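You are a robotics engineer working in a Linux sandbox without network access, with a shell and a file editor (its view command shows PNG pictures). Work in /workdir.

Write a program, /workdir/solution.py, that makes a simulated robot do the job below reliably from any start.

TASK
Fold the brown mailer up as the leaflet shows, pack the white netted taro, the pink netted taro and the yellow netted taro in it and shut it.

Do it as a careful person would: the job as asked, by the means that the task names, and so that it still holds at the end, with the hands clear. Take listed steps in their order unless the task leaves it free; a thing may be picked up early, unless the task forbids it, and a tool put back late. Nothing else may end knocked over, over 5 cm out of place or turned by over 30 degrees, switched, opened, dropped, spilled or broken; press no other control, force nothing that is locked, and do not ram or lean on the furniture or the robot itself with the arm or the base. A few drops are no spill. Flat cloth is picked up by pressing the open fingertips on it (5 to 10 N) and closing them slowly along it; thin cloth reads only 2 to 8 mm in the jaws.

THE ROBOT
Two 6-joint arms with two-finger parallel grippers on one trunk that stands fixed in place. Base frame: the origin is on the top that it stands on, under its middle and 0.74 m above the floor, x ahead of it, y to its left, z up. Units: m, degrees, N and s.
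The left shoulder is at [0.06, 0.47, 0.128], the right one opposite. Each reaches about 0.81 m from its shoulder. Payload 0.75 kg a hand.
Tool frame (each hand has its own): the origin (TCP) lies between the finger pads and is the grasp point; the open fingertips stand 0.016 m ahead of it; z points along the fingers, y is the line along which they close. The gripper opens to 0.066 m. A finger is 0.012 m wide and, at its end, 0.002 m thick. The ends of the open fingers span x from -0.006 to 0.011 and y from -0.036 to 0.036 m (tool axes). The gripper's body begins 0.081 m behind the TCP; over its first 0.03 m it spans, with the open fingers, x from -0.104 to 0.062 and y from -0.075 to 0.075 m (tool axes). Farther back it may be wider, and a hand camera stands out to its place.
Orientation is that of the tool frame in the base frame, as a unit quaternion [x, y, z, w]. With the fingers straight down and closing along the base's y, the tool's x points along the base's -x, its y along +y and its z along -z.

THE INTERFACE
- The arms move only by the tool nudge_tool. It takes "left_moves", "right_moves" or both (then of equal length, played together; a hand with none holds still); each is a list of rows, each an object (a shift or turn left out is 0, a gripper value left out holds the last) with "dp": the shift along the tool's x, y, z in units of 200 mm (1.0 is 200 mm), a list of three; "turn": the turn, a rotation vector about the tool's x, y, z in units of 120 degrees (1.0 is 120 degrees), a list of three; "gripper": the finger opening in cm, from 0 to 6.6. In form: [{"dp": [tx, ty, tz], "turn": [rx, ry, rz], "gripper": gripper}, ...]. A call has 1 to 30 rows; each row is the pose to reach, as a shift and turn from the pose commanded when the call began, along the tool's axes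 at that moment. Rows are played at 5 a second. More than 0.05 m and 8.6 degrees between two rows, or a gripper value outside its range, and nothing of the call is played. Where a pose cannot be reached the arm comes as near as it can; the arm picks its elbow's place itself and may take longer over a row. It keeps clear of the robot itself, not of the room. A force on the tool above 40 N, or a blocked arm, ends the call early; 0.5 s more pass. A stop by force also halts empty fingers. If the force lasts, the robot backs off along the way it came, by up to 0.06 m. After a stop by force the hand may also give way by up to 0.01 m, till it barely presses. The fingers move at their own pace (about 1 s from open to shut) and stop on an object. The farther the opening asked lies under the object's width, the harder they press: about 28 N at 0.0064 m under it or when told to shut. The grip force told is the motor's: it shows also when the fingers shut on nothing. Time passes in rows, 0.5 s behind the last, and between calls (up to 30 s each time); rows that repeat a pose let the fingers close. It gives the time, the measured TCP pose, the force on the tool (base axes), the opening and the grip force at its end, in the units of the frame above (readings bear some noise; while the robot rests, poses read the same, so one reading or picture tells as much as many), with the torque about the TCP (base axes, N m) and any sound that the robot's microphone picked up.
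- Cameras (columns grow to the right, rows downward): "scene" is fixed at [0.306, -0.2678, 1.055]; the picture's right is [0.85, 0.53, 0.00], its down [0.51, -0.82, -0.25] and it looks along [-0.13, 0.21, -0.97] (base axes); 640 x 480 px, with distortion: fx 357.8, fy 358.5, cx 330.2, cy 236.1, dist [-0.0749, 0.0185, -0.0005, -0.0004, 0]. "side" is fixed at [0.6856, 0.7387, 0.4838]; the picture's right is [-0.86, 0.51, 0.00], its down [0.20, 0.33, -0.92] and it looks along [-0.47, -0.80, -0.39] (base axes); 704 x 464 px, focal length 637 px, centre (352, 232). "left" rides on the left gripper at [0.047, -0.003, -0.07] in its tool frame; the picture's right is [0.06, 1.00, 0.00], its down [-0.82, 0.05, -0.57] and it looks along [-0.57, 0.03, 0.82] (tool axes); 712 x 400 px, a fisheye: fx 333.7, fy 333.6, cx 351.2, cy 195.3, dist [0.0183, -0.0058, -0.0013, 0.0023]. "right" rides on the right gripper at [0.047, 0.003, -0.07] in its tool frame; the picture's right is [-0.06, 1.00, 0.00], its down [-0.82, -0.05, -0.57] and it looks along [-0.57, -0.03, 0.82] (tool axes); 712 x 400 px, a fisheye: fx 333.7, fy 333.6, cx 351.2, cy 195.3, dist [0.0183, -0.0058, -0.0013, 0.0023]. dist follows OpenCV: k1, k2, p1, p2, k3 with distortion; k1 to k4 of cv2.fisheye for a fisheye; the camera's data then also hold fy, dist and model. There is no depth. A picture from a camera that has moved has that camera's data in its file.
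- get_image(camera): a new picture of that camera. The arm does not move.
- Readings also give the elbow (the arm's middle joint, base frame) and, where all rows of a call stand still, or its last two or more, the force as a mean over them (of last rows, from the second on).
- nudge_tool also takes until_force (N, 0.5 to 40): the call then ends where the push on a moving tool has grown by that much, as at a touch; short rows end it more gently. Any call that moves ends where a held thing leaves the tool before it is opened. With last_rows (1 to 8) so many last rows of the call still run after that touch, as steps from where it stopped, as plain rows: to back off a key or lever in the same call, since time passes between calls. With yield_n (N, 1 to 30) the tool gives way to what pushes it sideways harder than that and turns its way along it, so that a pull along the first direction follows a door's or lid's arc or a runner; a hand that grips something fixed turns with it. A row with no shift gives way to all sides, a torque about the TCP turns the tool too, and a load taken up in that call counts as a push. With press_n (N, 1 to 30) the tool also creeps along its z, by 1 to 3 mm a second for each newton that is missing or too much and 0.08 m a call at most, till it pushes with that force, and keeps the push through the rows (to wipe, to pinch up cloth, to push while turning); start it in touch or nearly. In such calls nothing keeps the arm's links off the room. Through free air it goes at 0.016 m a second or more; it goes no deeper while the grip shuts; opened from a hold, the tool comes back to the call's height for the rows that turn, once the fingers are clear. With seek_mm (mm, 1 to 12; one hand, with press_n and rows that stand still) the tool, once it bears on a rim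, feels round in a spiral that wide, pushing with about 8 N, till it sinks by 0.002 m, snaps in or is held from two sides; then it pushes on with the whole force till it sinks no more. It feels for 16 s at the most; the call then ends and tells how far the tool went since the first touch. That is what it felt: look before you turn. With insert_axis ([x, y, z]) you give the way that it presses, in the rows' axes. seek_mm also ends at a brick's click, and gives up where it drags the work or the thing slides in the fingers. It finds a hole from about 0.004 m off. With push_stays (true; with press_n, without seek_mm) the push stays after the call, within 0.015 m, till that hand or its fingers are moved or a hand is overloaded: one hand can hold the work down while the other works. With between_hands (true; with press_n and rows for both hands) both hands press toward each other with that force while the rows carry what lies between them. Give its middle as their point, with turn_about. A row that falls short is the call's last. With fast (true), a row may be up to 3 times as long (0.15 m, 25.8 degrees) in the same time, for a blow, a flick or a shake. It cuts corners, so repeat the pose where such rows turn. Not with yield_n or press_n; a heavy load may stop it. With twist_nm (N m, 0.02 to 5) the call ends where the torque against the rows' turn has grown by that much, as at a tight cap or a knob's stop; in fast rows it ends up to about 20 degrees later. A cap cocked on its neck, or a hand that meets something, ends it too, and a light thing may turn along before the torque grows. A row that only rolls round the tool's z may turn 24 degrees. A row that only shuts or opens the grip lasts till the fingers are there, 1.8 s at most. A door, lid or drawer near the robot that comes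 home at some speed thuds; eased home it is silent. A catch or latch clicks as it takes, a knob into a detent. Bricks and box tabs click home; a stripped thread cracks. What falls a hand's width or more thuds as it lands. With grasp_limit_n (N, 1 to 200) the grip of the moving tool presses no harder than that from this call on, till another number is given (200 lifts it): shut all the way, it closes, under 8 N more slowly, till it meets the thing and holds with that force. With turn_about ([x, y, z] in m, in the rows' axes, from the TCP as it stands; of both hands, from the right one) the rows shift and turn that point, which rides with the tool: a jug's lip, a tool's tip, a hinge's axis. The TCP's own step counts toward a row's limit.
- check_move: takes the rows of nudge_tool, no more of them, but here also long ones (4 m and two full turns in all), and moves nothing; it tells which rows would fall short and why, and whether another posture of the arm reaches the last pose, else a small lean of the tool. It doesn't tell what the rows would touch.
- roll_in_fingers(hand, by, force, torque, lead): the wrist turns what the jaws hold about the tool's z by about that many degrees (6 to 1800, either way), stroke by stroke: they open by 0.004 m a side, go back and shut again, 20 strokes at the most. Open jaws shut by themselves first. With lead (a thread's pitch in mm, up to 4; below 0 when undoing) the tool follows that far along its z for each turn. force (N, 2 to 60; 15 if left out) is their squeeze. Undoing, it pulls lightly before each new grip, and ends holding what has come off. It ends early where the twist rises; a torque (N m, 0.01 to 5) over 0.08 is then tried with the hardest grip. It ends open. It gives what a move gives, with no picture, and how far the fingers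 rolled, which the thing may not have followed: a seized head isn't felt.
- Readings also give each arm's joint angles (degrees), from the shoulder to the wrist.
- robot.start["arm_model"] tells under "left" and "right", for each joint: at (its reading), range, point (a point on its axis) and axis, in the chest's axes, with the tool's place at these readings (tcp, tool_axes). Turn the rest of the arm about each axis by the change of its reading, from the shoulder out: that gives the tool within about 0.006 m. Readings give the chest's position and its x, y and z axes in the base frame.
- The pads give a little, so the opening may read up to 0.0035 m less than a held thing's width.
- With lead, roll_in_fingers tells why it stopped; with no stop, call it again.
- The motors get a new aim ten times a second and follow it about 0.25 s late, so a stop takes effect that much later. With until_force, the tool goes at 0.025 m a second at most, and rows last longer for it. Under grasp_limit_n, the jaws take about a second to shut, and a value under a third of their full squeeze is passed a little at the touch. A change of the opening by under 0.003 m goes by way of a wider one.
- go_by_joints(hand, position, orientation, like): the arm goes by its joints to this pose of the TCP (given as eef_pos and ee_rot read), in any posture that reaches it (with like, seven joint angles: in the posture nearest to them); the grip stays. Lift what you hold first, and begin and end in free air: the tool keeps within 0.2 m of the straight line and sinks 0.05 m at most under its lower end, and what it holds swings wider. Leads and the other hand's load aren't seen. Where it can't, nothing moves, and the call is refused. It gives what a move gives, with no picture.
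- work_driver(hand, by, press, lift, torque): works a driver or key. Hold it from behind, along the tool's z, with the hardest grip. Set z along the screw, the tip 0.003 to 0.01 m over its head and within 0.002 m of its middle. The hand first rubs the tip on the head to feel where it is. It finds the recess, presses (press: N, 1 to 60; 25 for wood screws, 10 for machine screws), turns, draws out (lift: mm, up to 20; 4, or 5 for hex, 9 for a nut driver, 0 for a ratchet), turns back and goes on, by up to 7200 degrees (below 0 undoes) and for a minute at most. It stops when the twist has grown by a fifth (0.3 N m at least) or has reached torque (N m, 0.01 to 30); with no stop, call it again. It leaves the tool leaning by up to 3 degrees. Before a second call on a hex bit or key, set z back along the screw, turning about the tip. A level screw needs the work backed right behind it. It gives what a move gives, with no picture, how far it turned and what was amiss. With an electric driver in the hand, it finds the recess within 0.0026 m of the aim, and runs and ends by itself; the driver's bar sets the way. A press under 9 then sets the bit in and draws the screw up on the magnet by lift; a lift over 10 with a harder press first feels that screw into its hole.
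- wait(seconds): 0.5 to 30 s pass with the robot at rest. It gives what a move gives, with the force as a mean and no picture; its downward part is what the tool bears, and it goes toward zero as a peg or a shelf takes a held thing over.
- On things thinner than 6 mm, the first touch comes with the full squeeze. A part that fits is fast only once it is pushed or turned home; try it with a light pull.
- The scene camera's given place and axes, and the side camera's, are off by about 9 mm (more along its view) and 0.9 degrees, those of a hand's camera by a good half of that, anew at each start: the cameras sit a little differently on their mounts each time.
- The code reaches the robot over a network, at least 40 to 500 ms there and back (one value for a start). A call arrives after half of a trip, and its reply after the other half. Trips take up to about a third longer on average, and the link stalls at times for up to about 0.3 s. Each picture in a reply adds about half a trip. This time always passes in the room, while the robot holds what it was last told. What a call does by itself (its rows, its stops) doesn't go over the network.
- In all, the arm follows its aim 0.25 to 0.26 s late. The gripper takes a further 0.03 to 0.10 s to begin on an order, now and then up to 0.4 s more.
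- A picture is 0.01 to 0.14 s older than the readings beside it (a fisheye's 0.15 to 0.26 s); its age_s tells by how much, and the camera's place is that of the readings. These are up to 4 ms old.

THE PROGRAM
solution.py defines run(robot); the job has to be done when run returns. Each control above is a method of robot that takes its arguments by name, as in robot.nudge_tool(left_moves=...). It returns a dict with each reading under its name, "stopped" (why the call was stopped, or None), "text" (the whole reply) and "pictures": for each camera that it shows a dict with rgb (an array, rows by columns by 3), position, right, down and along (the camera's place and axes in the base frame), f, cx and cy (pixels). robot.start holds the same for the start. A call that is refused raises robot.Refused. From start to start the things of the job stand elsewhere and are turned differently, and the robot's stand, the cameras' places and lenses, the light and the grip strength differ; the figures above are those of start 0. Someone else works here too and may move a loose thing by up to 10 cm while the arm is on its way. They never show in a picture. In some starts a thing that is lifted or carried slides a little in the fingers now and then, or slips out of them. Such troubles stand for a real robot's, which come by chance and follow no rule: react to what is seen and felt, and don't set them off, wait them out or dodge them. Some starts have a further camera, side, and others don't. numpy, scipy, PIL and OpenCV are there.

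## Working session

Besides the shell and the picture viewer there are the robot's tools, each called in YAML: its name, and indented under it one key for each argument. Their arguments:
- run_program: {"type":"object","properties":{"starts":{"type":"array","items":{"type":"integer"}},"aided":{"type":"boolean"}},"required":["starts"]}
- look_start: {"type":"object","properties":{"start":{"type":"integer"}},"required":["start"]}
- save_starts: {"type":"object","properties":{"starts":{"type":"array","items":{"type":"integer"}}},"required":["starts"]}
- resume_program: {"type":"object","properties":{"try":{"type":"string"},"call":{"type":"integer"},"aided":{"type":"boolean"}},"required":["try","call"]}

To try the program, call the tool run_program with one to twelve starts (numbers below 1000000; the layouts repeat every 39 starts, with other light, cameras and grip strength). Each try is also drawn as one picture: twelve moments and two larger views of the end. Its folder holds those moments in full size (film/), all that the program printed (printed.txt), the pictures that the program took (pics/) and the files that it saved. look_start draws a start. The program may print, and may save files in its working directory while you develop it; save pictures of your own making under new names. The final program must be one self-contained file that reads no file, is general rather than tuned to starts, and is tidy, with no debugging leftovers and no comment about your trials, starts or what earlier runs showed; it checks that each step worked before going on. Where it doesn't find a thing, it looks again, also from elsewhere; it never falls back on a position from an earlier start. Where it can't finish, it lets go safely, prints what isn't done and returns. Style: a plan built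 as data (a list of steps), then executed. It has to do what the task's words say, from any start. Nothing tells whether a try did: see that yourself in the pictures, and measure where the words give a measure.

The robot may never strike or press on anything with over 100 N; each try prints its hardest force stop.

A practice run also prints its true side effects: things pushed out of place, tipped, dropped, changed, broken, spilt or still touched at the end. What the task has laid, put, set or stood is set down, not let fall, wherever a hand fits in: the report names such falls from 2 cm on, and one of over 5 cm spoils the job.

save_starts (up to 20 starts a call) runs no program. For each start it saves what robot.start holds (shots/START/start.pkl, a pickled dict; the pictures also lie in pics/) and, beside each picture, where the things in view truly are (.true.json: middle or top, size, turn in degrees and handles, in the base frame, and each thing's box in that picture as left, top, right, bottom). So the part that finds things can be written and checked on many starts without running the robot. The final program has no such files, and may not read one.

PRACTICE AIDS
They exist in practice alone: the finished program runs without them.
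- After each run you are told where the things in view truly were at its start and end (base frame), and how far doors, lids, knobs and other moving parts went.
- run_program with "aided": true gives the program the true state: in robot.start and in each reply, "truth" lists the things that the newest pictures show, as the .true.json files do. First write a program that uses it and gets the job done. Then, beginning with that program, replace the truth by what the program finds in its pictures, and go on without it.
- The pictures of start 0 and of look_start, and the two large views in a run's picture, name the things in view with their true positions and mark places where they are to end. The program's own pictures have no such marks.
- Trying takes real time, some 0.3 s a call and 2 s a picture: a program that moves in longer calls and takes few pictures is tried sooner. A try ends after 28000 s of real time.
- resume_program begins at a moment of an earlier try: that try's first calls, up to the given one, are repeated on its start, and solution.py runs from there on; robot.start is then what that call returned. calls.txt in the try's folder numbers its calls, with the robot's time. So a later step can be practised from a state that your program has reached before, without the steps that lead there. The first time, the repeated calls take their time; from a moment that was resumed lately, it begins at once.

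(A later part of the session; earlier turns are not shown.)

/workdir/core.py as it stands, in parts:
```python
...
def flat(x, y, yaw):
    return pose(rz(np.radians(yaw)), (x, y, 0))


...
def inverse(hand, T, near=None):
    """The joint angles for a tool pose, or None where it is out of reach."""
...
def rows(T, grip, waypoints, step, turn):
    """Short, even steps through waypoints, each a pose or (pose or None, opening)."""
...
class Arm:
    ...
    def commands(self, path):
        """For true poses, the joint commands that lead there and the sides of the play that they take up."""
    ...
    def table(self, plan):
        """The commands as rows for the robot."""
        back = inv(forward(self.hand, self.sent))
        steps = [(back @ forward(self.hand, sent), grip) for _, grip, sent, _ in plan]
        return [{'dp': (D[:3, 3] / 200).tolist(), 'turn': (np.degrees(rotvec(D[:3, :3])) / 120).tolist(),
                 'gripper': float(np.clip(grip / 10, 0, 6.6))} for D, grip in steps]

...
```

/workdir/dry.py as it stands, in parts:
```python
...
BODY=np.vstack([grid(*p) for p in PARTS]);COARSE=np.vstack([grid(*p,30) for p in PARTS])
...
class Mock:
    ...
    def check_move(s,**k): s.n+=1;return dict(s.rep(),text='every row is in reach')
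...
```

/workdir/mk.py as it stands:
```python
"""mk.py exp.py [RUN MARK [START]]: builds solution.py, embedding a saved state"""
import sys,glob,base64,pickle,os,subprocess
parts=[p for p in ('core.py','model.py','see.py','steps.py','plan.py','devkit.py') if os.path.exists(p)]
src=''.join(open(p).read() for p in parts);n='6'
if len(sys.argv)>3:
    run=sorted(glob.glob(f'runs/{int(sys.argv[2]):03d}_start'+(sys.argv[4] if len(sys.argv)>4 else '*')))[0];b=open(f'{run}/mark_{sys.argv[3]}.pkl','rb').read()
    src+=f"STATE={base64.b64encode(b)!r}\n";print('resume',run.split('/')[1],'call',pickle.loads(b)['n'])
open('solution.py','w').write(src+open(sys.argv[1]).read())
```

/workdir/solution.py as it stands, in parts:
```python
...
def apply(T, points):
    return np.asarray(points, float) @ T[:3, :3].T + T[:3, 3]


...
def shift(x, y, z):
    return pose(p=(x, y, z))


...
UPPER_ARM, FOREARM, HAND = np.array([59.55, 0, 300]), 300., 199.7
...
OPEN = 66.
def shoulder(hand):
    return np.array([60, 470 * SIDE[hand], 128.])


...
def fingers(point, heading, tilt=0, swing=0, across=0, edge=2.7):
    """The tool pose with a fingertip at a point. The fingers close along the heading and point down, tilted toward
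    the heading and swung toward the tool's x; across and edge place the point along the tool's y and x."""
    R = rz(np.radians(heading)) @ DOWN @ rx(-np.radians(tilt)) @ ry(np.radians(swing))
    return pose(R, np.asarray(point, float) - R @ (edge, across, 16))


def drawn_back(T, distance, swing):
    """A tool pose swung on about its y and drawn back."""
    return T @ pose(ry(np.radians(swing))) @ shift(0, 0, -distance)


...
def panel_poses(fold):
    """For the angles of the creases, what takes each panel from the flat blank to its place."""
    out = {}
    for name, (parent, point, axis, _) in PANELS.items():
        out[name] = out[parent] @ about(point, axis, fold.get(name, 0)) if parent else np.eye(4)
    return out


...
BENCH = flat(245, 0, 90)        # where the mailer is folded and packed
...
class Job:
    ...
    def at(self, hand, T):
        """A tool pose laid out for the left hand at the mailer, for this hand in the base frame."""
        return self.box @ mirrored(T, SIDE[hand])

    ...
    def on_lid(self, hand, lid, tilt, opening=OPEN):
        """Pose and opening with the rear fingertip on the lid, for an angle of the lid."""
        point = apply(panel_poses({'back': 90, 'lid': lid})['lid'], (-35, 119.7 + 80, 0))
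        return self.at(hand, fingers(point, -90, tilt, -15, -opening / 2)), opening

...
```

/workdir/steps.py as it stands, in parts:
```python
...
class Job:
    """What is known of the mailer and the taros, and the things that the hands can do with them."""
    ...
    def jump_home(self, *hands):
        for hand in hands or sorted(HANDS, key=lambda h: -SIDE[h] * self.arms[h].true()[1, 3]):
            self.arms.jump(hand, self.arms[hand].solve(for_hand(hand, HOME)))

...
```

```bash
cd /workdir && sed -n 1498p solution.py; cat > t47.py <<'E'
from lib2 import *
class J(Job):
    def __init__(s): s.box=BENCH
j=J();hand='right'
def wd(T): return round(np.linalg.norm(T[:3,3]-T[:3,2]*HAND-shoulder(hand)))
def straddle(lid, tuck, gap=0, behind=0,sw=-15):
    P = panel_poses({'back': 90, 'lid': lid, 'tuck': tuck})
    front, rear = apply(P['tuck'], (-35, 230 + 36, -gap)), apply(P['lid'], (-35, 119.7 + 76, -behind))
    line = front - rear
    tilt = np.degrees(np.arctan2(line[2], -line[1]))
    opening = min(OPEN, np.linalg.norm(line))
    return j.at(hand, fingers(front, -90, tilt, sw, opening / 2)), opening
for st in ((0,50),(15,60),(37,84)):
    w=straddle(*st,8,26)[0];print(st,wd(w),[ (wd(T),np.round(T[:3,3])) for T in (w@shift(0,0,-50),drawn_back(w,53,-12),drawn_back(w,53,12),drawn_back(w,56,-24))])
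print([wd(straddle(*a)[0]) for a in ((10, 65, 0, 22), (20, 75, 0, 15), (30, 82, 0, 7),(40,88),(42, 100), (44, 110), (46, 116), (54, 116), (61, 115), (66, 113), (71, 111))])
print([wd(j.on_lid(hand,*a)[0]) for a in ((74, -30, 45), (77, -18, 50), (82, -2), (87, 6),(96,8))])
E
python t47.py
```

```text
            arms.go({hand: [stage]}, step=5, turn=3)
(0, 50) 487 [(491, array([139.,  21., 218.])), (440, array([140.,   9., 217.])), (541, array([135.,  31., 221.])), (390, array([142.,  -2., 215.]))]
(15, 60) 504 [(510, array([186.,  21., 225.])), (461, array([187.,   9., 225.])), (559, array([184.,  31., 229.])), (411, array([189.,  -2., 221.]))]
(37, 84) 541 [(552, array([257.,  21., 207.])), (505, array([257.,   9., 206.])), (599, array([257.,  31., 211.])), (456, array([257.,  -2., 202.]))]
[502, 512, 521, 530, 539, 547, 553, 563, 571, 576, 580]
[574, 559, 539, 525, 519]
```

```bash
cd /workdir && cat >> t47.py <<'E'
from dry import BODY
def pole(T):
    P=apply(T,BODY);k=np.hypot(P[:,0],P[:,1]).argmin();q=inverse(hand,T);w=T[:3,3]-T[:3,2]*HAND
    return round(np.hypot(*P[k,:2])),np.round(BODY[k]).tolist(),np.round(w).tolist()
w=straddle(0,50,8,26)[0]
print('way0',pole(w))
for name,T in (('old',w@shift(0,0,-50)),('new',drawn_back(w,53,-12)),('new2',drawn_back(w,56,-24))):
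    print(name,pole(T),[pole(shift(0,-y,y/8.5)@T)[0] for y in (20,40,80,170)])
print([pole(straddle(*a)[0])[0] for a in ((10, 65, 0, 22), (20, 75, 0, 15), (30, 82, 0, 7),(40,88))])
E
python t47.py | tail -n 5
```

```text
way0 (1, [-25.0, -4.0, -225.0], [23.0, -18.0, 305.0])
old (2, [-25.0, 4.0, -173.0], [-15.0, -31.0, 334.0]) [14, 19, 10, 80]
new (17, [-61.0, 21.0, -125.0], [-2.0, -81.0, 325.0]) [10, 4, 29, 110]
new2 (0, [-104.0, 21.0, -125.0], [19.0, -127.0, 309.0]) [14, 28, 60, 147]
[43, 104, 148, 178]
```

```bash
cd /workdir && cat > e26.py <<'E'
def run(robot):
    J=Job(robot);A=J.arms;hand='right';J.jump_home();texts=set()
    def straddle(lid, tuck, gap=0, behind=0):
        P = panel_poses({'back': 90, 'lid': lid, 'tuck': tuck})
        front, rear = apply(P['tuck'], (-35, 230 + 36, -gap)), apply(P['lid'], (-35, 119.7 + 76, -behind))
        line = front - rear
        tilt = np.degrees(np.arctan2(line[2], -line[1]))
        opening = min(OPEN, np.linalg.norm(line))
        return J.at(hand, fingers(front, -90, tilt, -15, opening / 2))
    def ok(poses):
        arm=A[hand];plan=arm.commands(rows(arm.aim,arm.grip,poses,36,6.5));t=robot.check_move(right_moves=arm.table(plan[-30:]))['text']
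        if 'short' in t: texts.add(t[:330]);return 'X'
        return '.'
    for name,f in (('way0',lambda w:w),('old',lambda w:w@shift(0,0,-50)),('new',lambda w:drawn_back(w,53,-12)),('new2',lambda w:drawn_back(w,56,-24)),('up',lambda w:shift(0,0,35)@w@shift(0,0,-15))):
        o=[]
        for y,yaw in ((0,90),(12,90),(-12,90),(0,84),(0,96)):
            s=''
            for x in (265,255,245,235,225,215):
                J.box=flat(x,y,yaw);w=straddle(0,50,8,26);a=f(w);s+=ok([shift(0,-170,20)@a,a,w])
            o.append(s)
        print(name,*o)
    for t in list(texts)[:3]: print(t)
E
python mk.py e26.py
```

```text
(no output)
```

run_program:
  starts: [112]
  aided: true

```text
start 112: the program ran to its end; ended at 17 s after 152 calls; force stops 0; side effects: none; picture: runs/056_start112/film.png
truly, at the start (base frame, m): brown mailer middle [0.223, 0.039, 0.002], turned 76.0 degrees; white netted taro middle [0.156, -0.322, 0.017], turned 163.0 degrees; brown mailer inside top [0.219, 0.04, 0.003], turned 76.0 degrees; pink netted taro middle [0.163, -0.226, 0.017], turned 164.0 degrees; yellow netted taro middle [0.097, 0.325, 0.018], turned -146.0 degrees; brown mailer right front ear middle [0.336, 0.134, 0.002], turned to -0.0 degrees (shut 90.0, open 0.0); brown mailer left front ear middle [0.277, -0.099, 0.002], turned to -0.0 degrees (shut 90.0, open 0.0); brown mailer front wall middle [0.308, 0.017, 0.002], turned to 0.0 degrees (shut 90.0, open 0.0); brown mailer right outer wall middle [0.255, 0.165, 0.002], turned to -0.0 degrees (shut 90.0, open 0.0); brown mailer right wall top middle [0.264, 0.199, 0.002], turned to 0.0 degrees (shut 90.0, open 0.0); brown mailer left wall top middle [0.182, -0.121, 0.002], turned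 to 0.0 degrees (shut 90.0, open 0.0); brown mailer left outer wall middle [0.191, -0.087, 0.002], turned to -0.0 degrees (shut 90.0, open 0.0); brown mailer left inner wall middle [0.173, -0.154, 0.002], turned to 0.0 degrees (shut 90.0, open 0.0); brown mailer right inner wall middle [0.272, 0.232, 0.002], turned to 0.0 degrees (shut 90.0, open 0.0); brown mailer right back ear middle [0.169, 0.177, 0.002], turned to 0.0 degrees (shut 90.0, open 0.0); brown mailer back wall middle [0.137, 0.061, 0.002], turned to -0.0 degrees (shut 90.0, open 0.0)
truly, at the end (base frame, m): brown mailer middle [0.223, 0.039, 0.002], turned 76.0 degrees; white netted taro middle [0.156, -0.322, 0.017], turned 163.0 degrees; brown mailer inside top [0.219, 0.04, 0.003], turned 76.0 degrees; pink netted taro middle [0.163, -0.226, 0.017], turned 164.0 degrees; yellow netted taro middle [0.097, 0.325, 0.018], turned -146.0 degrees; brown mailer right inner wall middle [0.272, 0.232, 0.002], turned to 0.0 degrees (shut 90.0, open 0.0); brown mailer right wall top middle [0.264, 0.199, 0.002], turned to 0.0 degrees (shut 90.0, open 0.0); brown mailer right outer wall middle [0.255, 0.165, 0.002], turned to -0.0 degrees (shut 90.0, open 0.0); brown mailer right back ear middle [0.169, 0.177, 0.002], turned to 0.0 degrees (shut 90.0, open 0.0); brown mailer left inner wall middle [0.173, -0.154, 0.002], turned to 0.0 degrees (shut 90.0, open 0.0); brown mailer right front ear middle [0.336, 0.134, 0.002], turned to -0.0 degrees (shut 90.0, open 0.0); brown mailer right lid wing middle [0.081, 0.189, 0.002], turned to 0.0 degrees (shut 90.0, open 0.0); brown mailer left wall top middle [0.182, -0.121, 0.002], turned to 0.0 degrees (shut 90.0, open 0.0); brown mailer left front ear middle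 [0.277, -0.099, 0.002], turned to -0.0 degrees (shut 90.0, open 0.0); brown mailer left outer wall middle [0.191, -0.087, 0.002], turned to -0.0 degrees (shut 90.0, open 0.0); brown mailer back wall middle [0.137, 0.061, 0.002], turned to -0.0 degrees (shut 90.0, open 0.0)
truly, parts that move: brown mailer right front ear turns from 90 (shut) to 0 (open) degrees: -0 at the start, -0 to -0 on the way, -0 at the end; brown mailer left front ear turns from 90 (shut) to 0 (open) degrees: -0 at the start, -0 to -0 on the way, -0 at the end; brown mailer front wall turns from 90 (shut) to 0 (open) degrees: 0 at the start, 0 to 0 on the way, 0 at the end; brown mailer right outer wall turns from 90 (shut) to 0 (open) degrees: -0 at the start, -0 to -0 on the way, -0 at the end; brown mailer right wall top turns from 90 (shut) to 0 (open) degrees: 0 at the start, 0 to 0 on the way, 0 at the end; brown mailer left wall top turns from 90 (shut) to 0 (open) degrees: 0 at the start, 0 to 0 on the way, 0 at the end; brown mailer left outer wall turns from 90 (shut) to 0 (open) degrees: -0 at the start, -0 to -0 on the way, -0 at the end; brown mailer left inner wall turns from 90 (shut) to 0 (open) degrees: 0 at the start, 0 to 0 on the way, 0 at the end
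way0 ...... ...... ...... ...... ......
old ...... .....X ...... ....XX ......
new ...... ...... ...... ...... ......
new2 ...... ...... ...... ...... ......
up ...... ...... ...... ...... ......
right hand would fall short: row 14 (row 14: the arm would meet the robot's body; short by 0.019 m and 0.0 degrees; another posture of the arm reaches the last pose)
right hand would fall short: row 14, 15 (row 14: the arm would meet the robot's body; short by 0.01 m and 0.0 degrees; another posture of the arm reaches the last pose)
right hand would fall short: row 14, 15, 16 (row 14: the arm would meet the robot's body; short by 0.026 m and 0.0 degrees; another posture of the arm reaches the last pose)
```

```bash
cd /workdir && ls && cat final.py && wc -l core.py model.py see.py steps.py plan.py
```

```text
cal1.py
cal41.pkl
core.py
core_v1.py
core_v4.py
core_v6.py
des.py
dev.py
devkit.py
dry.py
e1.py
e10.py
e11.py
e12.py
e13.py
e14.py
e15.py
e16.py
e17.py
e18.py
e19.py
e2.py
e20.py
e21.py
e22.py
e23.py
e24.py
e25.py
e26.py
e3.py
e4.py
e5.py
e6.py
e7.py
e8.py
e9.py
ed.py
f.txt
final.py
final_v1.py
fing.py
fing2.py
fit0.pkl
fit0.py
fr1.py
g1.py
geo0.py
jumps.py
jumps0.py
kin0.py
lg.py
lib0.py
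lib1.py
lib2.py
mk.py
mo.py
mo2.py
model.py
mos.py
pics
plan.py
plan_v5.py
plan_v6.py
runs
see.py
see_v1.py
see_v2.py
shots
solution.py
start0
steps.py
steps_v1.py
steps_v2.py
steps_v3.py
steps_v4.py
steps_v5.py
steps_v6.py
t1.py
t10.py
t11.py
t12.py
t13.py
t14.py
t15.py
t16.py
t17.py
t18.py
t19.py
t2.py
t20.py
t21.py
t22.py
t3.py
t30.py
t4.pkl
t4.py
t40.py
t41.py
t42.py
t43.py
t44.py
t45.py
t46.py
t47.py
t5.py
t6.py
t7.py
t8.py
t9.py
v
"""builds the final solution.py"""
import re,ast
HEAD='''"""Folds a mailer from its flat blank, packs three taros in it and shuts it.

The blank's known outline serves to calibrate arms and cameras, and a model of its panels is laid on the pictures after
each step to see whether that step has worked. The steps are listed in PLAN, at the end of this file.
"""
'''
src=HEAD+''.join(open(p).read() for p in ('core.py','model.py','see.py','steps.py','plan.py'))
src=''.join(l for l in src.splitlines(True) if not re.match(r'\s*self\.(trace|note)\(',l))
tree=ast.parse(src);open('solution.py','w').write(src)
used=[n.id for n in ast.walk(tree) if isinstance(n,ast.Name) and isinstance(n.ctx,ast.Load)]+[n.attr for n in ast.walk(tree) if isinstance(n,ast.Attribute) and isinstance(n.ctx,ast.Load)]
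for n in ast.walk(tree):
    if isinstance(n,(ast.FunctionDef,ast.ClassDef)) and n.name not in used and not n.name.startswith('__') and n.name!='run': print('unused def',n.name)
    if isinstance(n,ast.Name) and isinstance(n.ctx,ast.Store) and n.id not in used and n.id!='_': print('unused name',n.id)
    if isinstance(n,ast.FunctionDef):
        loads={m.id for m in ast.walk(n) if isinstance(m,ast.Name) and isinstance(m.ctx,ast.Load)}
        for m in ast.walk(n):
            if isinstance(m,ast.Name) and isinstance(m.ctx,ast.Store) and m.id not in loads and m.id!='_': print('unused local',n.name,m.id)
        for a in n.args.args:
            if a.arg not in loads and a.arg not in('self','_'): print('unused arg',n.name,a.arg)
print(len(src.splitlines()),'lines; longest',max(map(len,src.splitlines())))
  386 core.py
   40 model.py
  280 see.py
  818 steps.py
   75 plan.py
 1599 total
```

```bash
cd /workdir && cat core.py plan.py
```

```text
import re
from collections import namedtuple
from functools import partial

import cv2
import numpy as np
from scipy import ndimage, optimize
from scipy.spatial.transform import Rotation

# ---------------------------------------------------------------- geometry (mm, 4x4 poses)

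HANDS = ('left', 'right')
SIDE = {'left': 1, 'right': -1}
OTHER = {'left': 'right', 'right': 'left'}


class Failed(Exception):
    """A step did not work."""


def sind(a):
    return np.sin(np.radians(a))


def cosd(a):
    return np.cos(np.radians(a))


def rx(a):
    c, s = np.cos(a), np.sin(a)
    return np.array([[1, 0, 0], [0, c, -s], [0, s, c]])


def ry(a):
    c, s = np.cos(a), np.sin(a)
    return np.array([[c, 0, s], [0, 1, 0], [-s, 0, c]])


def rz(a):
    c, s = np.cos(a), np.sin(a)
    return np.array([[c, -s, 0], [s, c, 0], [0, 0, 1]])


def spin(v):
    return cv2.Rodrigues(np.asarray(v, float).reshape(3, 1))[0]


def rotvec(R):
    return Rotation.from_matrix(R).as_rotvec()


def pose(R=np.eye(3), p=(0, 0, 0)):
    T = np.eye(4)
    T[:3, :3], T[:3, 3] = R, p
    return T


def inv(T):
    return pose(T[:3, :3].T, -T[:3, :3].T @ T[:3, 3])


def apply(T, points):
    return np.asarray(points, float) @ T[:3, :3].T + T[:3, 3]


def about(point, axis, degrees):
    """The turn about a line."""
    R = spin(np.radians(degrees) * np.asarray(axis, float))
    return pose(R, point - R @ np.asarray(point, float))


def shift(x, y, z):
    return pose(p=(x, y, z))


def flat(x, y, yaw):
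    return pose(rz(np.radians(yaw)), (x, y, 0))


def twisted(v, point):
    """A small motion: a shift v[:3] in mm and a turn v[3:] in degrees about a point."""
    R = spin(np.radians(v[3:]))
    return pose(R, point + v[:3] - R @ point)


def span(a, b, step=5):
    """Even steps after a, up to b."""
    return np.linspace(a, b, max(1, int(np.ceil(abs(b - a) / step))) + 1)[1:]


def yaw_of(T):
    return np.degrees(np.arctan2(T[1, 0], T[0, 0]))


def wrap(degrees, period=360):
    return (degrees + period / 2) % period - period / 2


# ---------------------------------------------------------------- the arms

UPPER_ARM, FOREARM, HAND = np.array([59.55, 0, 300]), 300., 199.7
TOOL = np.array([[0, 0, 1], [0, 1, 0], [-1, 0, 0.]])
LIMITS = np.radians([[-175, 175], [-104, 70], [-88, 88], [-175, 175], [-105, 126], [-175, 175]])
OPEN = 66.


def shoulder(hand):
    return np.array([60, 470 * SIDE[hand], 128.])


def forward(hand, q):
    R = rz(q[0]) @ ry(q[1])
    elbow = shoulder(hand) + R @ UPPER_ARM
    R = R @ ry(q[2])
    wrist = elbow + R[:, 0] * FOREARM
    R = R @ rx(q[3]) @ ry(q[4]) @ rx(q[5]) @ TOOL
    return pose(R, wrist + R[:, 2] * HAND)


def corrected(hand, q, error):
    """The true tool pose; error holds the offsets of the joints (6), of the arm's base (6) and of its camera (6)."""
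    return twisted(error[6:12], shoulder(hand)) @ forward(hand, q + np.radians(error[:6]))


def inverse(hand, T, near=None):
    """The joint angles for a tool pose, or None where it is out of reach."""
    w = T[:3, 3] - T[:3, 2] * HAND - shoulder(hand)
    d, upper = np.linalg.norm(w), np.linalg.norm(UPPER_ARM)
    if not 60 < d < upper + FOREARM - 1:
        return None
    waist, rise = np.arctan2(w[1], w[0]), np.arctan2(w[2], np.hypot(w[0], w[1]))
    b = np.arctan2(UPPER_ARM[2], UPPER_ARM[0]) - rise - np.arccos((upper**2 + d*d - FOREARM**2) / (2*upper*d))
    c = -rise + np.arccos((FOREARM**2 + d*d - upper**2) / (2*FOREARM*d))
    M = (rz(waist) @ ry(c)).T @ T[:3, :3] @ TOOL.T
    pitch, roll, twist = np.arccos(np.clip(M[0, 0], -1, 1)), np.arctan2(M[1, 0], -M[2, 0]), np.arctan2(M[0, 1], M[0, 2])
    ways = [np.array([waist, b, c - b, roll, pitch, twist]),
            np.array([waist, b, c - b, roll + np.pi, -pitch, twist + np.pi])]
    if near is None:
        return ways[0]
    for q in ways:
        q[3::2] += 2*np.pi * np.round((near[3::2] - q[3::2]) / (2*np.pi))
    return min(ways, key=lambda q: np.abs(q - near).sum())


def joints(hand, reply):
    """The motors' angles in a reply, refined by the more finely read tool position."""
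    q = np.radians(np.array(reply[hand + '_joint angles'], float)[[0, 1, 3, 4, 5, 6]])
    q[2] -= np.pi / 2
    if hand == 'left':
        q[[0, 3, 5]] *= -1
    p = forward(hand, q)[:3, 3]
    J = np.array([(forward(hand, q + 1e-5 * e)[:3, 3] - p) / 1e-5 for e in np.eye(6)]).T
    miss = np.array(reply[hand + '_eef_pos']) * 1e3 - p
    return q + J.T @ np.linalg.solve(J @ J.T + 3600 * np.eye(3), miss)


def rows(T, grip, waypoints, step, turn):
    """Short, even steps through waypoints, each a pose or (pose or None, opening)."""
    out = []
    for w in waypoints:
        W, goal = w if isinstance(w, tuple) else (w, grip)
        W = T if W is None else W
        rv, d = rotvec(T[:3, :3].T @ W[:3, :3]), W[:3, 3] - T[:3, 3]
        n = max(1, int(np.ceil(max(np.linalg.norm(d) / step, np.degrees(np.linalg.norm(rv)) / turn) - 1e-6)))
        out += [(pose(T[:3, :3] @ spin(rv * i / n), T[:3, 3] + d * i / n), grip + (goal - grip) * i / n)
                for i in range(1, n + 1)]
        T, grip = W, goal
    return out


class Arm:
    """One arm: its calibration, its aim, and a model of the play that friction leaves in its joints."""

    def __init__(self, hand, reply):
        self.hand = hand
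        self.error = np.zeros(18)
        self.sag = np.zeros(6)          # read angle minus commanded angle, without friction
        self.way = np.zeros(6)          # side of its play on which each joint lies, -1 to 1
        self.read = joints(hand, reply)
        self.grip = min(OPEN, reply[hand + '_opening'] * 1e3)
        self.pressing = False
        self.halt()

    def halt(self):
        """The command is now the measured pose."""
        self.sent = self.read.copy()
        self.aim = self.true()

    def true(self):
        return corrected(self.hand, self.read, self.error)

    def behind(self):
        return np.linalg.norm((self.true() - self.aim)[:3, 3])

    def solve(self, T, near=None):
        """The readings of the joints at a true pose, or None where it is out of reach."""
        base, offset = twisted(self.error[6:12], shoulder(self.hand)), np.radians(self.error[:6])
        q = inverse(self.hand, inv(base) @ T, None if near is None else near + offset)
        return None if q is None else q - offset

    def play(self, q):
        outward = forward(self.hand, q)[:2, 2] @ (np.cos(q[0]), np.sin(q[0]))
        elbow = (ry(q[1]) @ UPPER_ARM)[0]
        return 0.92 * np.radians([0.3, max(0.3, 0.48 + 0.0016 * elbow), 0.43 + 0.2 * outward, 0.22, 0.08, 0.33])

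    def commands(self, path):
        """For true poses, the joint commands that lead there and the sides of the play that they take up."""
        out, way, sent, goal = [], self.way.copy(), self.sent, self.sent
        at = self.solve(self.aim, self.read) if self.pressing else self.read.copy()
        for T, grip in path:
            q = self.solve(T, at)
            if q is None:
                raise Failed(f'the {self.hand} arm cannot reach {np.round(T[:3, 3])}')
            moves = np.abs(q - at) > np.radians(0.07)
            way = np.where(moves, np.sign(q - at), way)
            at = np.where(moves, q, at)
            goal = np.where(moves, q - self.sag + self.play(q) * way, goal)
            D = inv(forward(self.hand, sent)) @ forward(self.hand, goal)
            sent = sent + (goal - sent) / max(1, np.linalg.norm(D[:3, 3]) / 46, np.linalg.norm(rotvec(D[:3, :3])) / np.radians(8))
            if (sent < LIMITS[:, 0]).any() or (sent > LIMITS[:, 1]).any():
                raise Failed(f'the {self.hand} arm meets a joint limit {np.round(np.degrees(sent))}')
            out.append((T, grip, sent, way))
        return out

    def table(self, plan):
        """The commands as rows for the robot."""
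        back = inv(forward(self.hand, self.sent))
        steps = [(back @ forward(self.hand, sent), grip) for _, grip, sent, _ in plan]
        return [{'dp': (D[:3, 3] / 200).tolist(), 'turn': (np.degrees(rotvec(D[:3, :3])) / 120).tolist(),
                 'gripper': float(np.clip(grip / 10, 0, 6.6))} for D, grip in steps]

    def observe(self, reply, learn):
        before, self.read = self.read, joints(self.hand, reply)
        lag, play = self.read - self.sent, self.play(self.read)
        if learn and not self.pressing and np.abs(lag).max() < np.radians(4):
            moved = np.abs(self.read - before) > np.radians(0.1)
            self.sag = np.where(moved, lag + play * self.way, np.clip(self.sag, lag - play, lag + play))


class Arms:
    """Moves the hands along true poses."""

    def __init__(self, robot):
        self.robot, self.reply, self.clicks = robot, robot.start, 0
        self.arm = {h: Arm(h, robot.start) for h in HANDS}

    def __getitem__(self, hand):
        return self.arm[hand]

    def call(self, control, **arguments):
        """Calls one of the robot's controls, and counts the clicks that are heard meanwhile."""
        reply = getattr(self.robot, control)(**arguments)
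        self.clicks += sum(line.count('click') for line in reply['text'].splitlines() if line.startswith('heard'))
        return reply

    def force(self, hand):
        return np.array(self.reply[hand + '_ft_force'])

    def opening(self, hand):
        return self.reply[hand + '_opening'] * 1e3

    def move(self, waypoints, step=30, turn=5.5, carrying=False, **options):
        """waypoints: for each hand a list of poses or of (pose, opening). Returns why it was stopped, or None.
        Card that slides along the fingers counts as lost, so such a stop ends the move only when carrying."""
        idle = {h: [self[h].aim] for h in HANDS if h not in waypoints}
        for _ in range(12):
            paths = {h: rows(self[h].aim, self[h].grip, w, step, turn) for h, w in waypoints.items()}
            n = max(map(len, paths.values()))
            paths = {h: p + p[-1:] * (n - len(p)) for h, p in paths.items()}
            for h, p in paths.items():
                self[h].commands(p)
            for first in range(0, n, 30):
                stopped = self.send({h: p[first:first + 30] for h, p in paths.items()}, options)
                if stopped:
                    break
            if not stopped or carrying or 'left the tool' not in stopped:
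                break
            row = re.search(r'row (\d+)', stopped)
            waypoints = {h: p[min(first + int(row[1]) - 1 if row else n, n - 1):] for h, p in paths.items()} | idle
        return stopped

    def send(self, paths, options):
        plans = {h: self[h].commands(path) for h, path in paths.items()}
        self.reply = self.call('nudge_tool', **{h + '_moves': self[h].table(plan) for h, plan in plans.items()}, **options)
        stopped = self.reply['stopped'] or next((k for k in self.reply if 'out of reach' in k), None)
        for h, plan in plans.items():
            self[h].aim, self[h].grip, self[h].sent, self[h].way = plan[-1]
        for h in HANDS:
            self[h].observe(self.reply, h in plans and not stopped)
            if stopped:
                self[h].halt()
        if any(not self[h].pressing and self[h].behind() > 20 for h in plans):
            return 'a hand is held back'
        return stopped

    def go(self, waypoints, **options):
        stopped = self.move(waypoints, **options)
        if stopped:
            raise Failed('a move was stopped: ' + stopped)

    def wait(self, seconds):
        self.reply = self.call('wait', seconds=seconds)
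        for arm in self.arm.values():
            arm.observe(self.reply, False)

    def allows(self, hand, poses):
        """Whether the arm can go through these poses without meeting a limit or the robot itself."""
        arm = self[hand]
        try:
            plan = arm.commands(rows(arm.aim, arm.grip, poses, 36, 6.5))
            return 'short' not in self.robot.check_move(**{hand + '_moves': arm.table(plan[-30:])})['text']
        except (Failed, self.robot.Refused):
            return False

    def settle(self, *hands, within=0.8):
        for _ in range(3):
            off = [h for h in hands if self[h].behind() > within]
            if not off:
                return
            self.go({h: [self[h].aim] for h in off})

    def postures(self, hand, poses):
        """The postures at the first pose from which the arm can follow all the poses, as (margin, joints)."""
        first, out = self[hand].solve(poses[0]), []
        if first is None:
            return out
        for start in (first, first * (1, 1, 1, 1, -1, 1) - np.pi * np.sign(first) * (0, 0, 0, 1, 0, 1)):
            q, margin = start, np.pi
            for T, _ in rows(poses[0], 0, poses, 20, 4):
                before, q = q, self[hand].solve(T, q)
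                if q is None:
                    return out
                margin = min(margin, (q - LIMITS[:, 0]).min(), (LIMITS[:, 1] - q).min(), 0.6 - np.abs(q - before).max())
            out.append((np.degrees(margin), start))
        return out

    def can_follow(self, hand, poses):
        return any(margin > 6 for margin, _ in self.postures(hand, poses))

    def enter(self, hand, poses):
        """Goes to the first of the poses, which lies in free air, in a posture that suits them all."""
        arm = self[hand]
        ways = self.postures(hand, [arm.aim] + poses)
        if any(margin > 6 and np.abs(q - arm.read).max() < 1 for margin, q in ways):
            return self.go({hand: poses[:1]}, step=32, turn=6)
        margin, q = max(self.postures(hand, poses), key=lambda way: way[0], default=(0, None))
        if margin < 3:
            raise Failed(f'the {hand} arm cannot follow the move from {np.round(poses[0][:3, 3])}')
        self.jump(hand, q)
        if self.reply['stopped']:
            raise Failed('a move was stopped: ' + self.reply['stopped'])

    def jump(self, hand, q):
        """Goes through free air by the joints; this also sets the command exactly."""
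        arm, M, like = self[hand], forward(hand, q), q.copy()
        if hand == 'left':
            like[[0, 3, 5]] *= -1
        like = np.insert(np.degrees(like) + (0, 0, 90, 0, 0, 0), 2, 0)
        self.reply = self.call('go_by_joints', hand=hand, position=(M[:3, 3] / 1e3).tolist(), like=like.tolist(),
                               orientation=Rotation.from_matrix(M[:3, :3]).as_quat().tolist())
        arm.way, arm.sent, arm.aim = np.sign(q - arm.read), q, corrected(hand, q, arm.error)
        arm.observe(self.reply, not self.reply['stopped'])
        if self.reply['stopped']:
            arm.halt()


DOWN = np.array([[0, 1, 0], [1, 0, 0], [0, 0, -1.]])
MIRROR = np.diag([-1., 1, 1, 1])


def fingers(point, heading, tilt=0, swing=0, across=0, edge=2.7):
    """The tool pose with a fingertip at a point. The fingers close along the heading and point down, tilted toward
    the heading and swung toward the tool's x; across and edge place the point along the tool's y and x."""
    R = rz(np.radians(heading)) @ DOWN @ rx(-np.radians(tilt)) @ ry(np.radians(swing))
    return pose(R, np.asarray(point, float) - R @ (edge, across, 16))


def drawn_back(T, distance, swing):
    """A tool pose swung on about its y and drawn back."""
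    return T @ pose(ry(np.radians(swing))) @ shift(0, 0, -distance)


def mirrored(T, side):
    """A tool pose laid out for the mailer's right side, for either side."""
    return T if side > 0 else MIRROR @ T @ np.diag([1., -1, 1, 1])



# ---------------------------------------------------------------- the plan
# A step is an action with its arguments. Its creases are looked for after it, done tells from what was last seen
# whether it has worked, and its needs are earlier steps that must still hold before each attempt.

Step = namedtuple('Step', 'what act arguments creases done needs', defaults=[()])
ATTEMPTS = 4


def folding(what, act, arguments, crease, least, *others, needs=()):
    return Step(what, act, arguments, (crease, *others), lambda job, *_: job.fold[crease] >= least, needs)


CLEAR = [Step(f'move the {c} taro out of the way', Job.put_aside, (c,), (), Job.is_clear) for c in COLOURS]
EARS = {(ear, hand): folding(f'fold in the {hand} {ear}', Job.fold_ear, (hand, ear), (ear, SIDE[hand]), 68, needs=CLEAR)
        for ear in ('back ear', 'front ear') for hand in HANDS}


def side_wall(hand):
    outer, *others = ((name, SIDE[hand]) for name in ('outer', 'top', 'inner', 'back ear', 'front ear'))
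    return [folding(f'roll over the {hand} side wall', Job.roll_side, (hand,), outer, 78, *others,
                    needs=[*CLEAR, EARS['back ear', hand], EARS['front ear', hand]]),
            Step(f'lock the {hand} side wall', Job.lock_side, (hand,), (outer,), Job.is_locked)]


PLAN = [
    Step('find the flat mailer', Job.survey, (), (), lambda job: job.box is not None),
    *[Step(f'find the {c} taro', Job.find, (c,), (), lambda job, c: c in job.taros) for c in COLOURS],
    *CLEAR,
    Step("slide the mailer to the table's edge", Job.drag, (), (), Job.overhangs, CLEAR),
    folding('fold up the front wall', Job.raise_front, (), 'front', 50, needs=CLEAR),
    folding('make the front wall stay upright', Job.set_front, (), 'front', 84, needs=CLEAR),
    folding('fold up the back wall', Job.raise_back, (), 'back', 45, ('back ear', 1), needs=CLEAR),
    folding('make the back wall stay upright', Job.set_back, (), 'back', 80, needs=CLEAR),
    *EARS.values(),
    *side_wall('right'),
    *side_wall('left'),
    *[Step(f'pack the {c} taro', Job.pack, (c, *spot), (), lambda job, c, *_: job.is_packed(c))
      for c, spot in zip(COLOURS, ((-45, -6), (0, 19), (45, -6)))],
    *[folding(f'fold in the {hand} wing of the lid', Job.fold_wing, (hand,), ('wing', SIDE[hand]), 68) for hand in HANDS[::-1]],
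    folding('bend the tuck flap', Job.bend_tuck, (), 'tuck', 36),
    folding('tuck the lid in', Job.shut, (), 'lid', 70, 'tuck', ('wing', 1), ('wing', -1)),
    Step('press the lid shut', Job.press_lid, (), ('lid',), lambda job: job.lid_pressed and job.fold['lid'] >= 82),
]


def carry_out(job, step):
    """Tries a step till it is seen to have worked."""
    def went_well(action, *arguments):
        try:
            action(job, *arguments)
            return True
        except (Failed, job.robot.Refused, np.linalg.LinAlgError) as trouble:
            print(f'Trouble in "{step.what}": {trouble}')
            return False
    for _ in range(ATTEMPTS):
        if step.done(job, *step.arguments):
            return True
        if not all(carry_out(job, need) for need in step.needs):
            return False
        went_well(step.act, *step.arguments)
        went_well(Job.recover)
        if job.box is not None and not (went_well(Job.look, *step.creases) or went_well(Job.look_from_elsewhere)):
            return False
    return step.done(job, *step.arguments)


def run(robot):
    job = Job(robot)
    for number, step in enumerate(PLAN):
        if not carry_out(job, step):
            print('Not done: ' + '; '.join(rest.what for rest in PLAN[number:]))
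            return
    print('The mailer is folded, packed and shut.')
```

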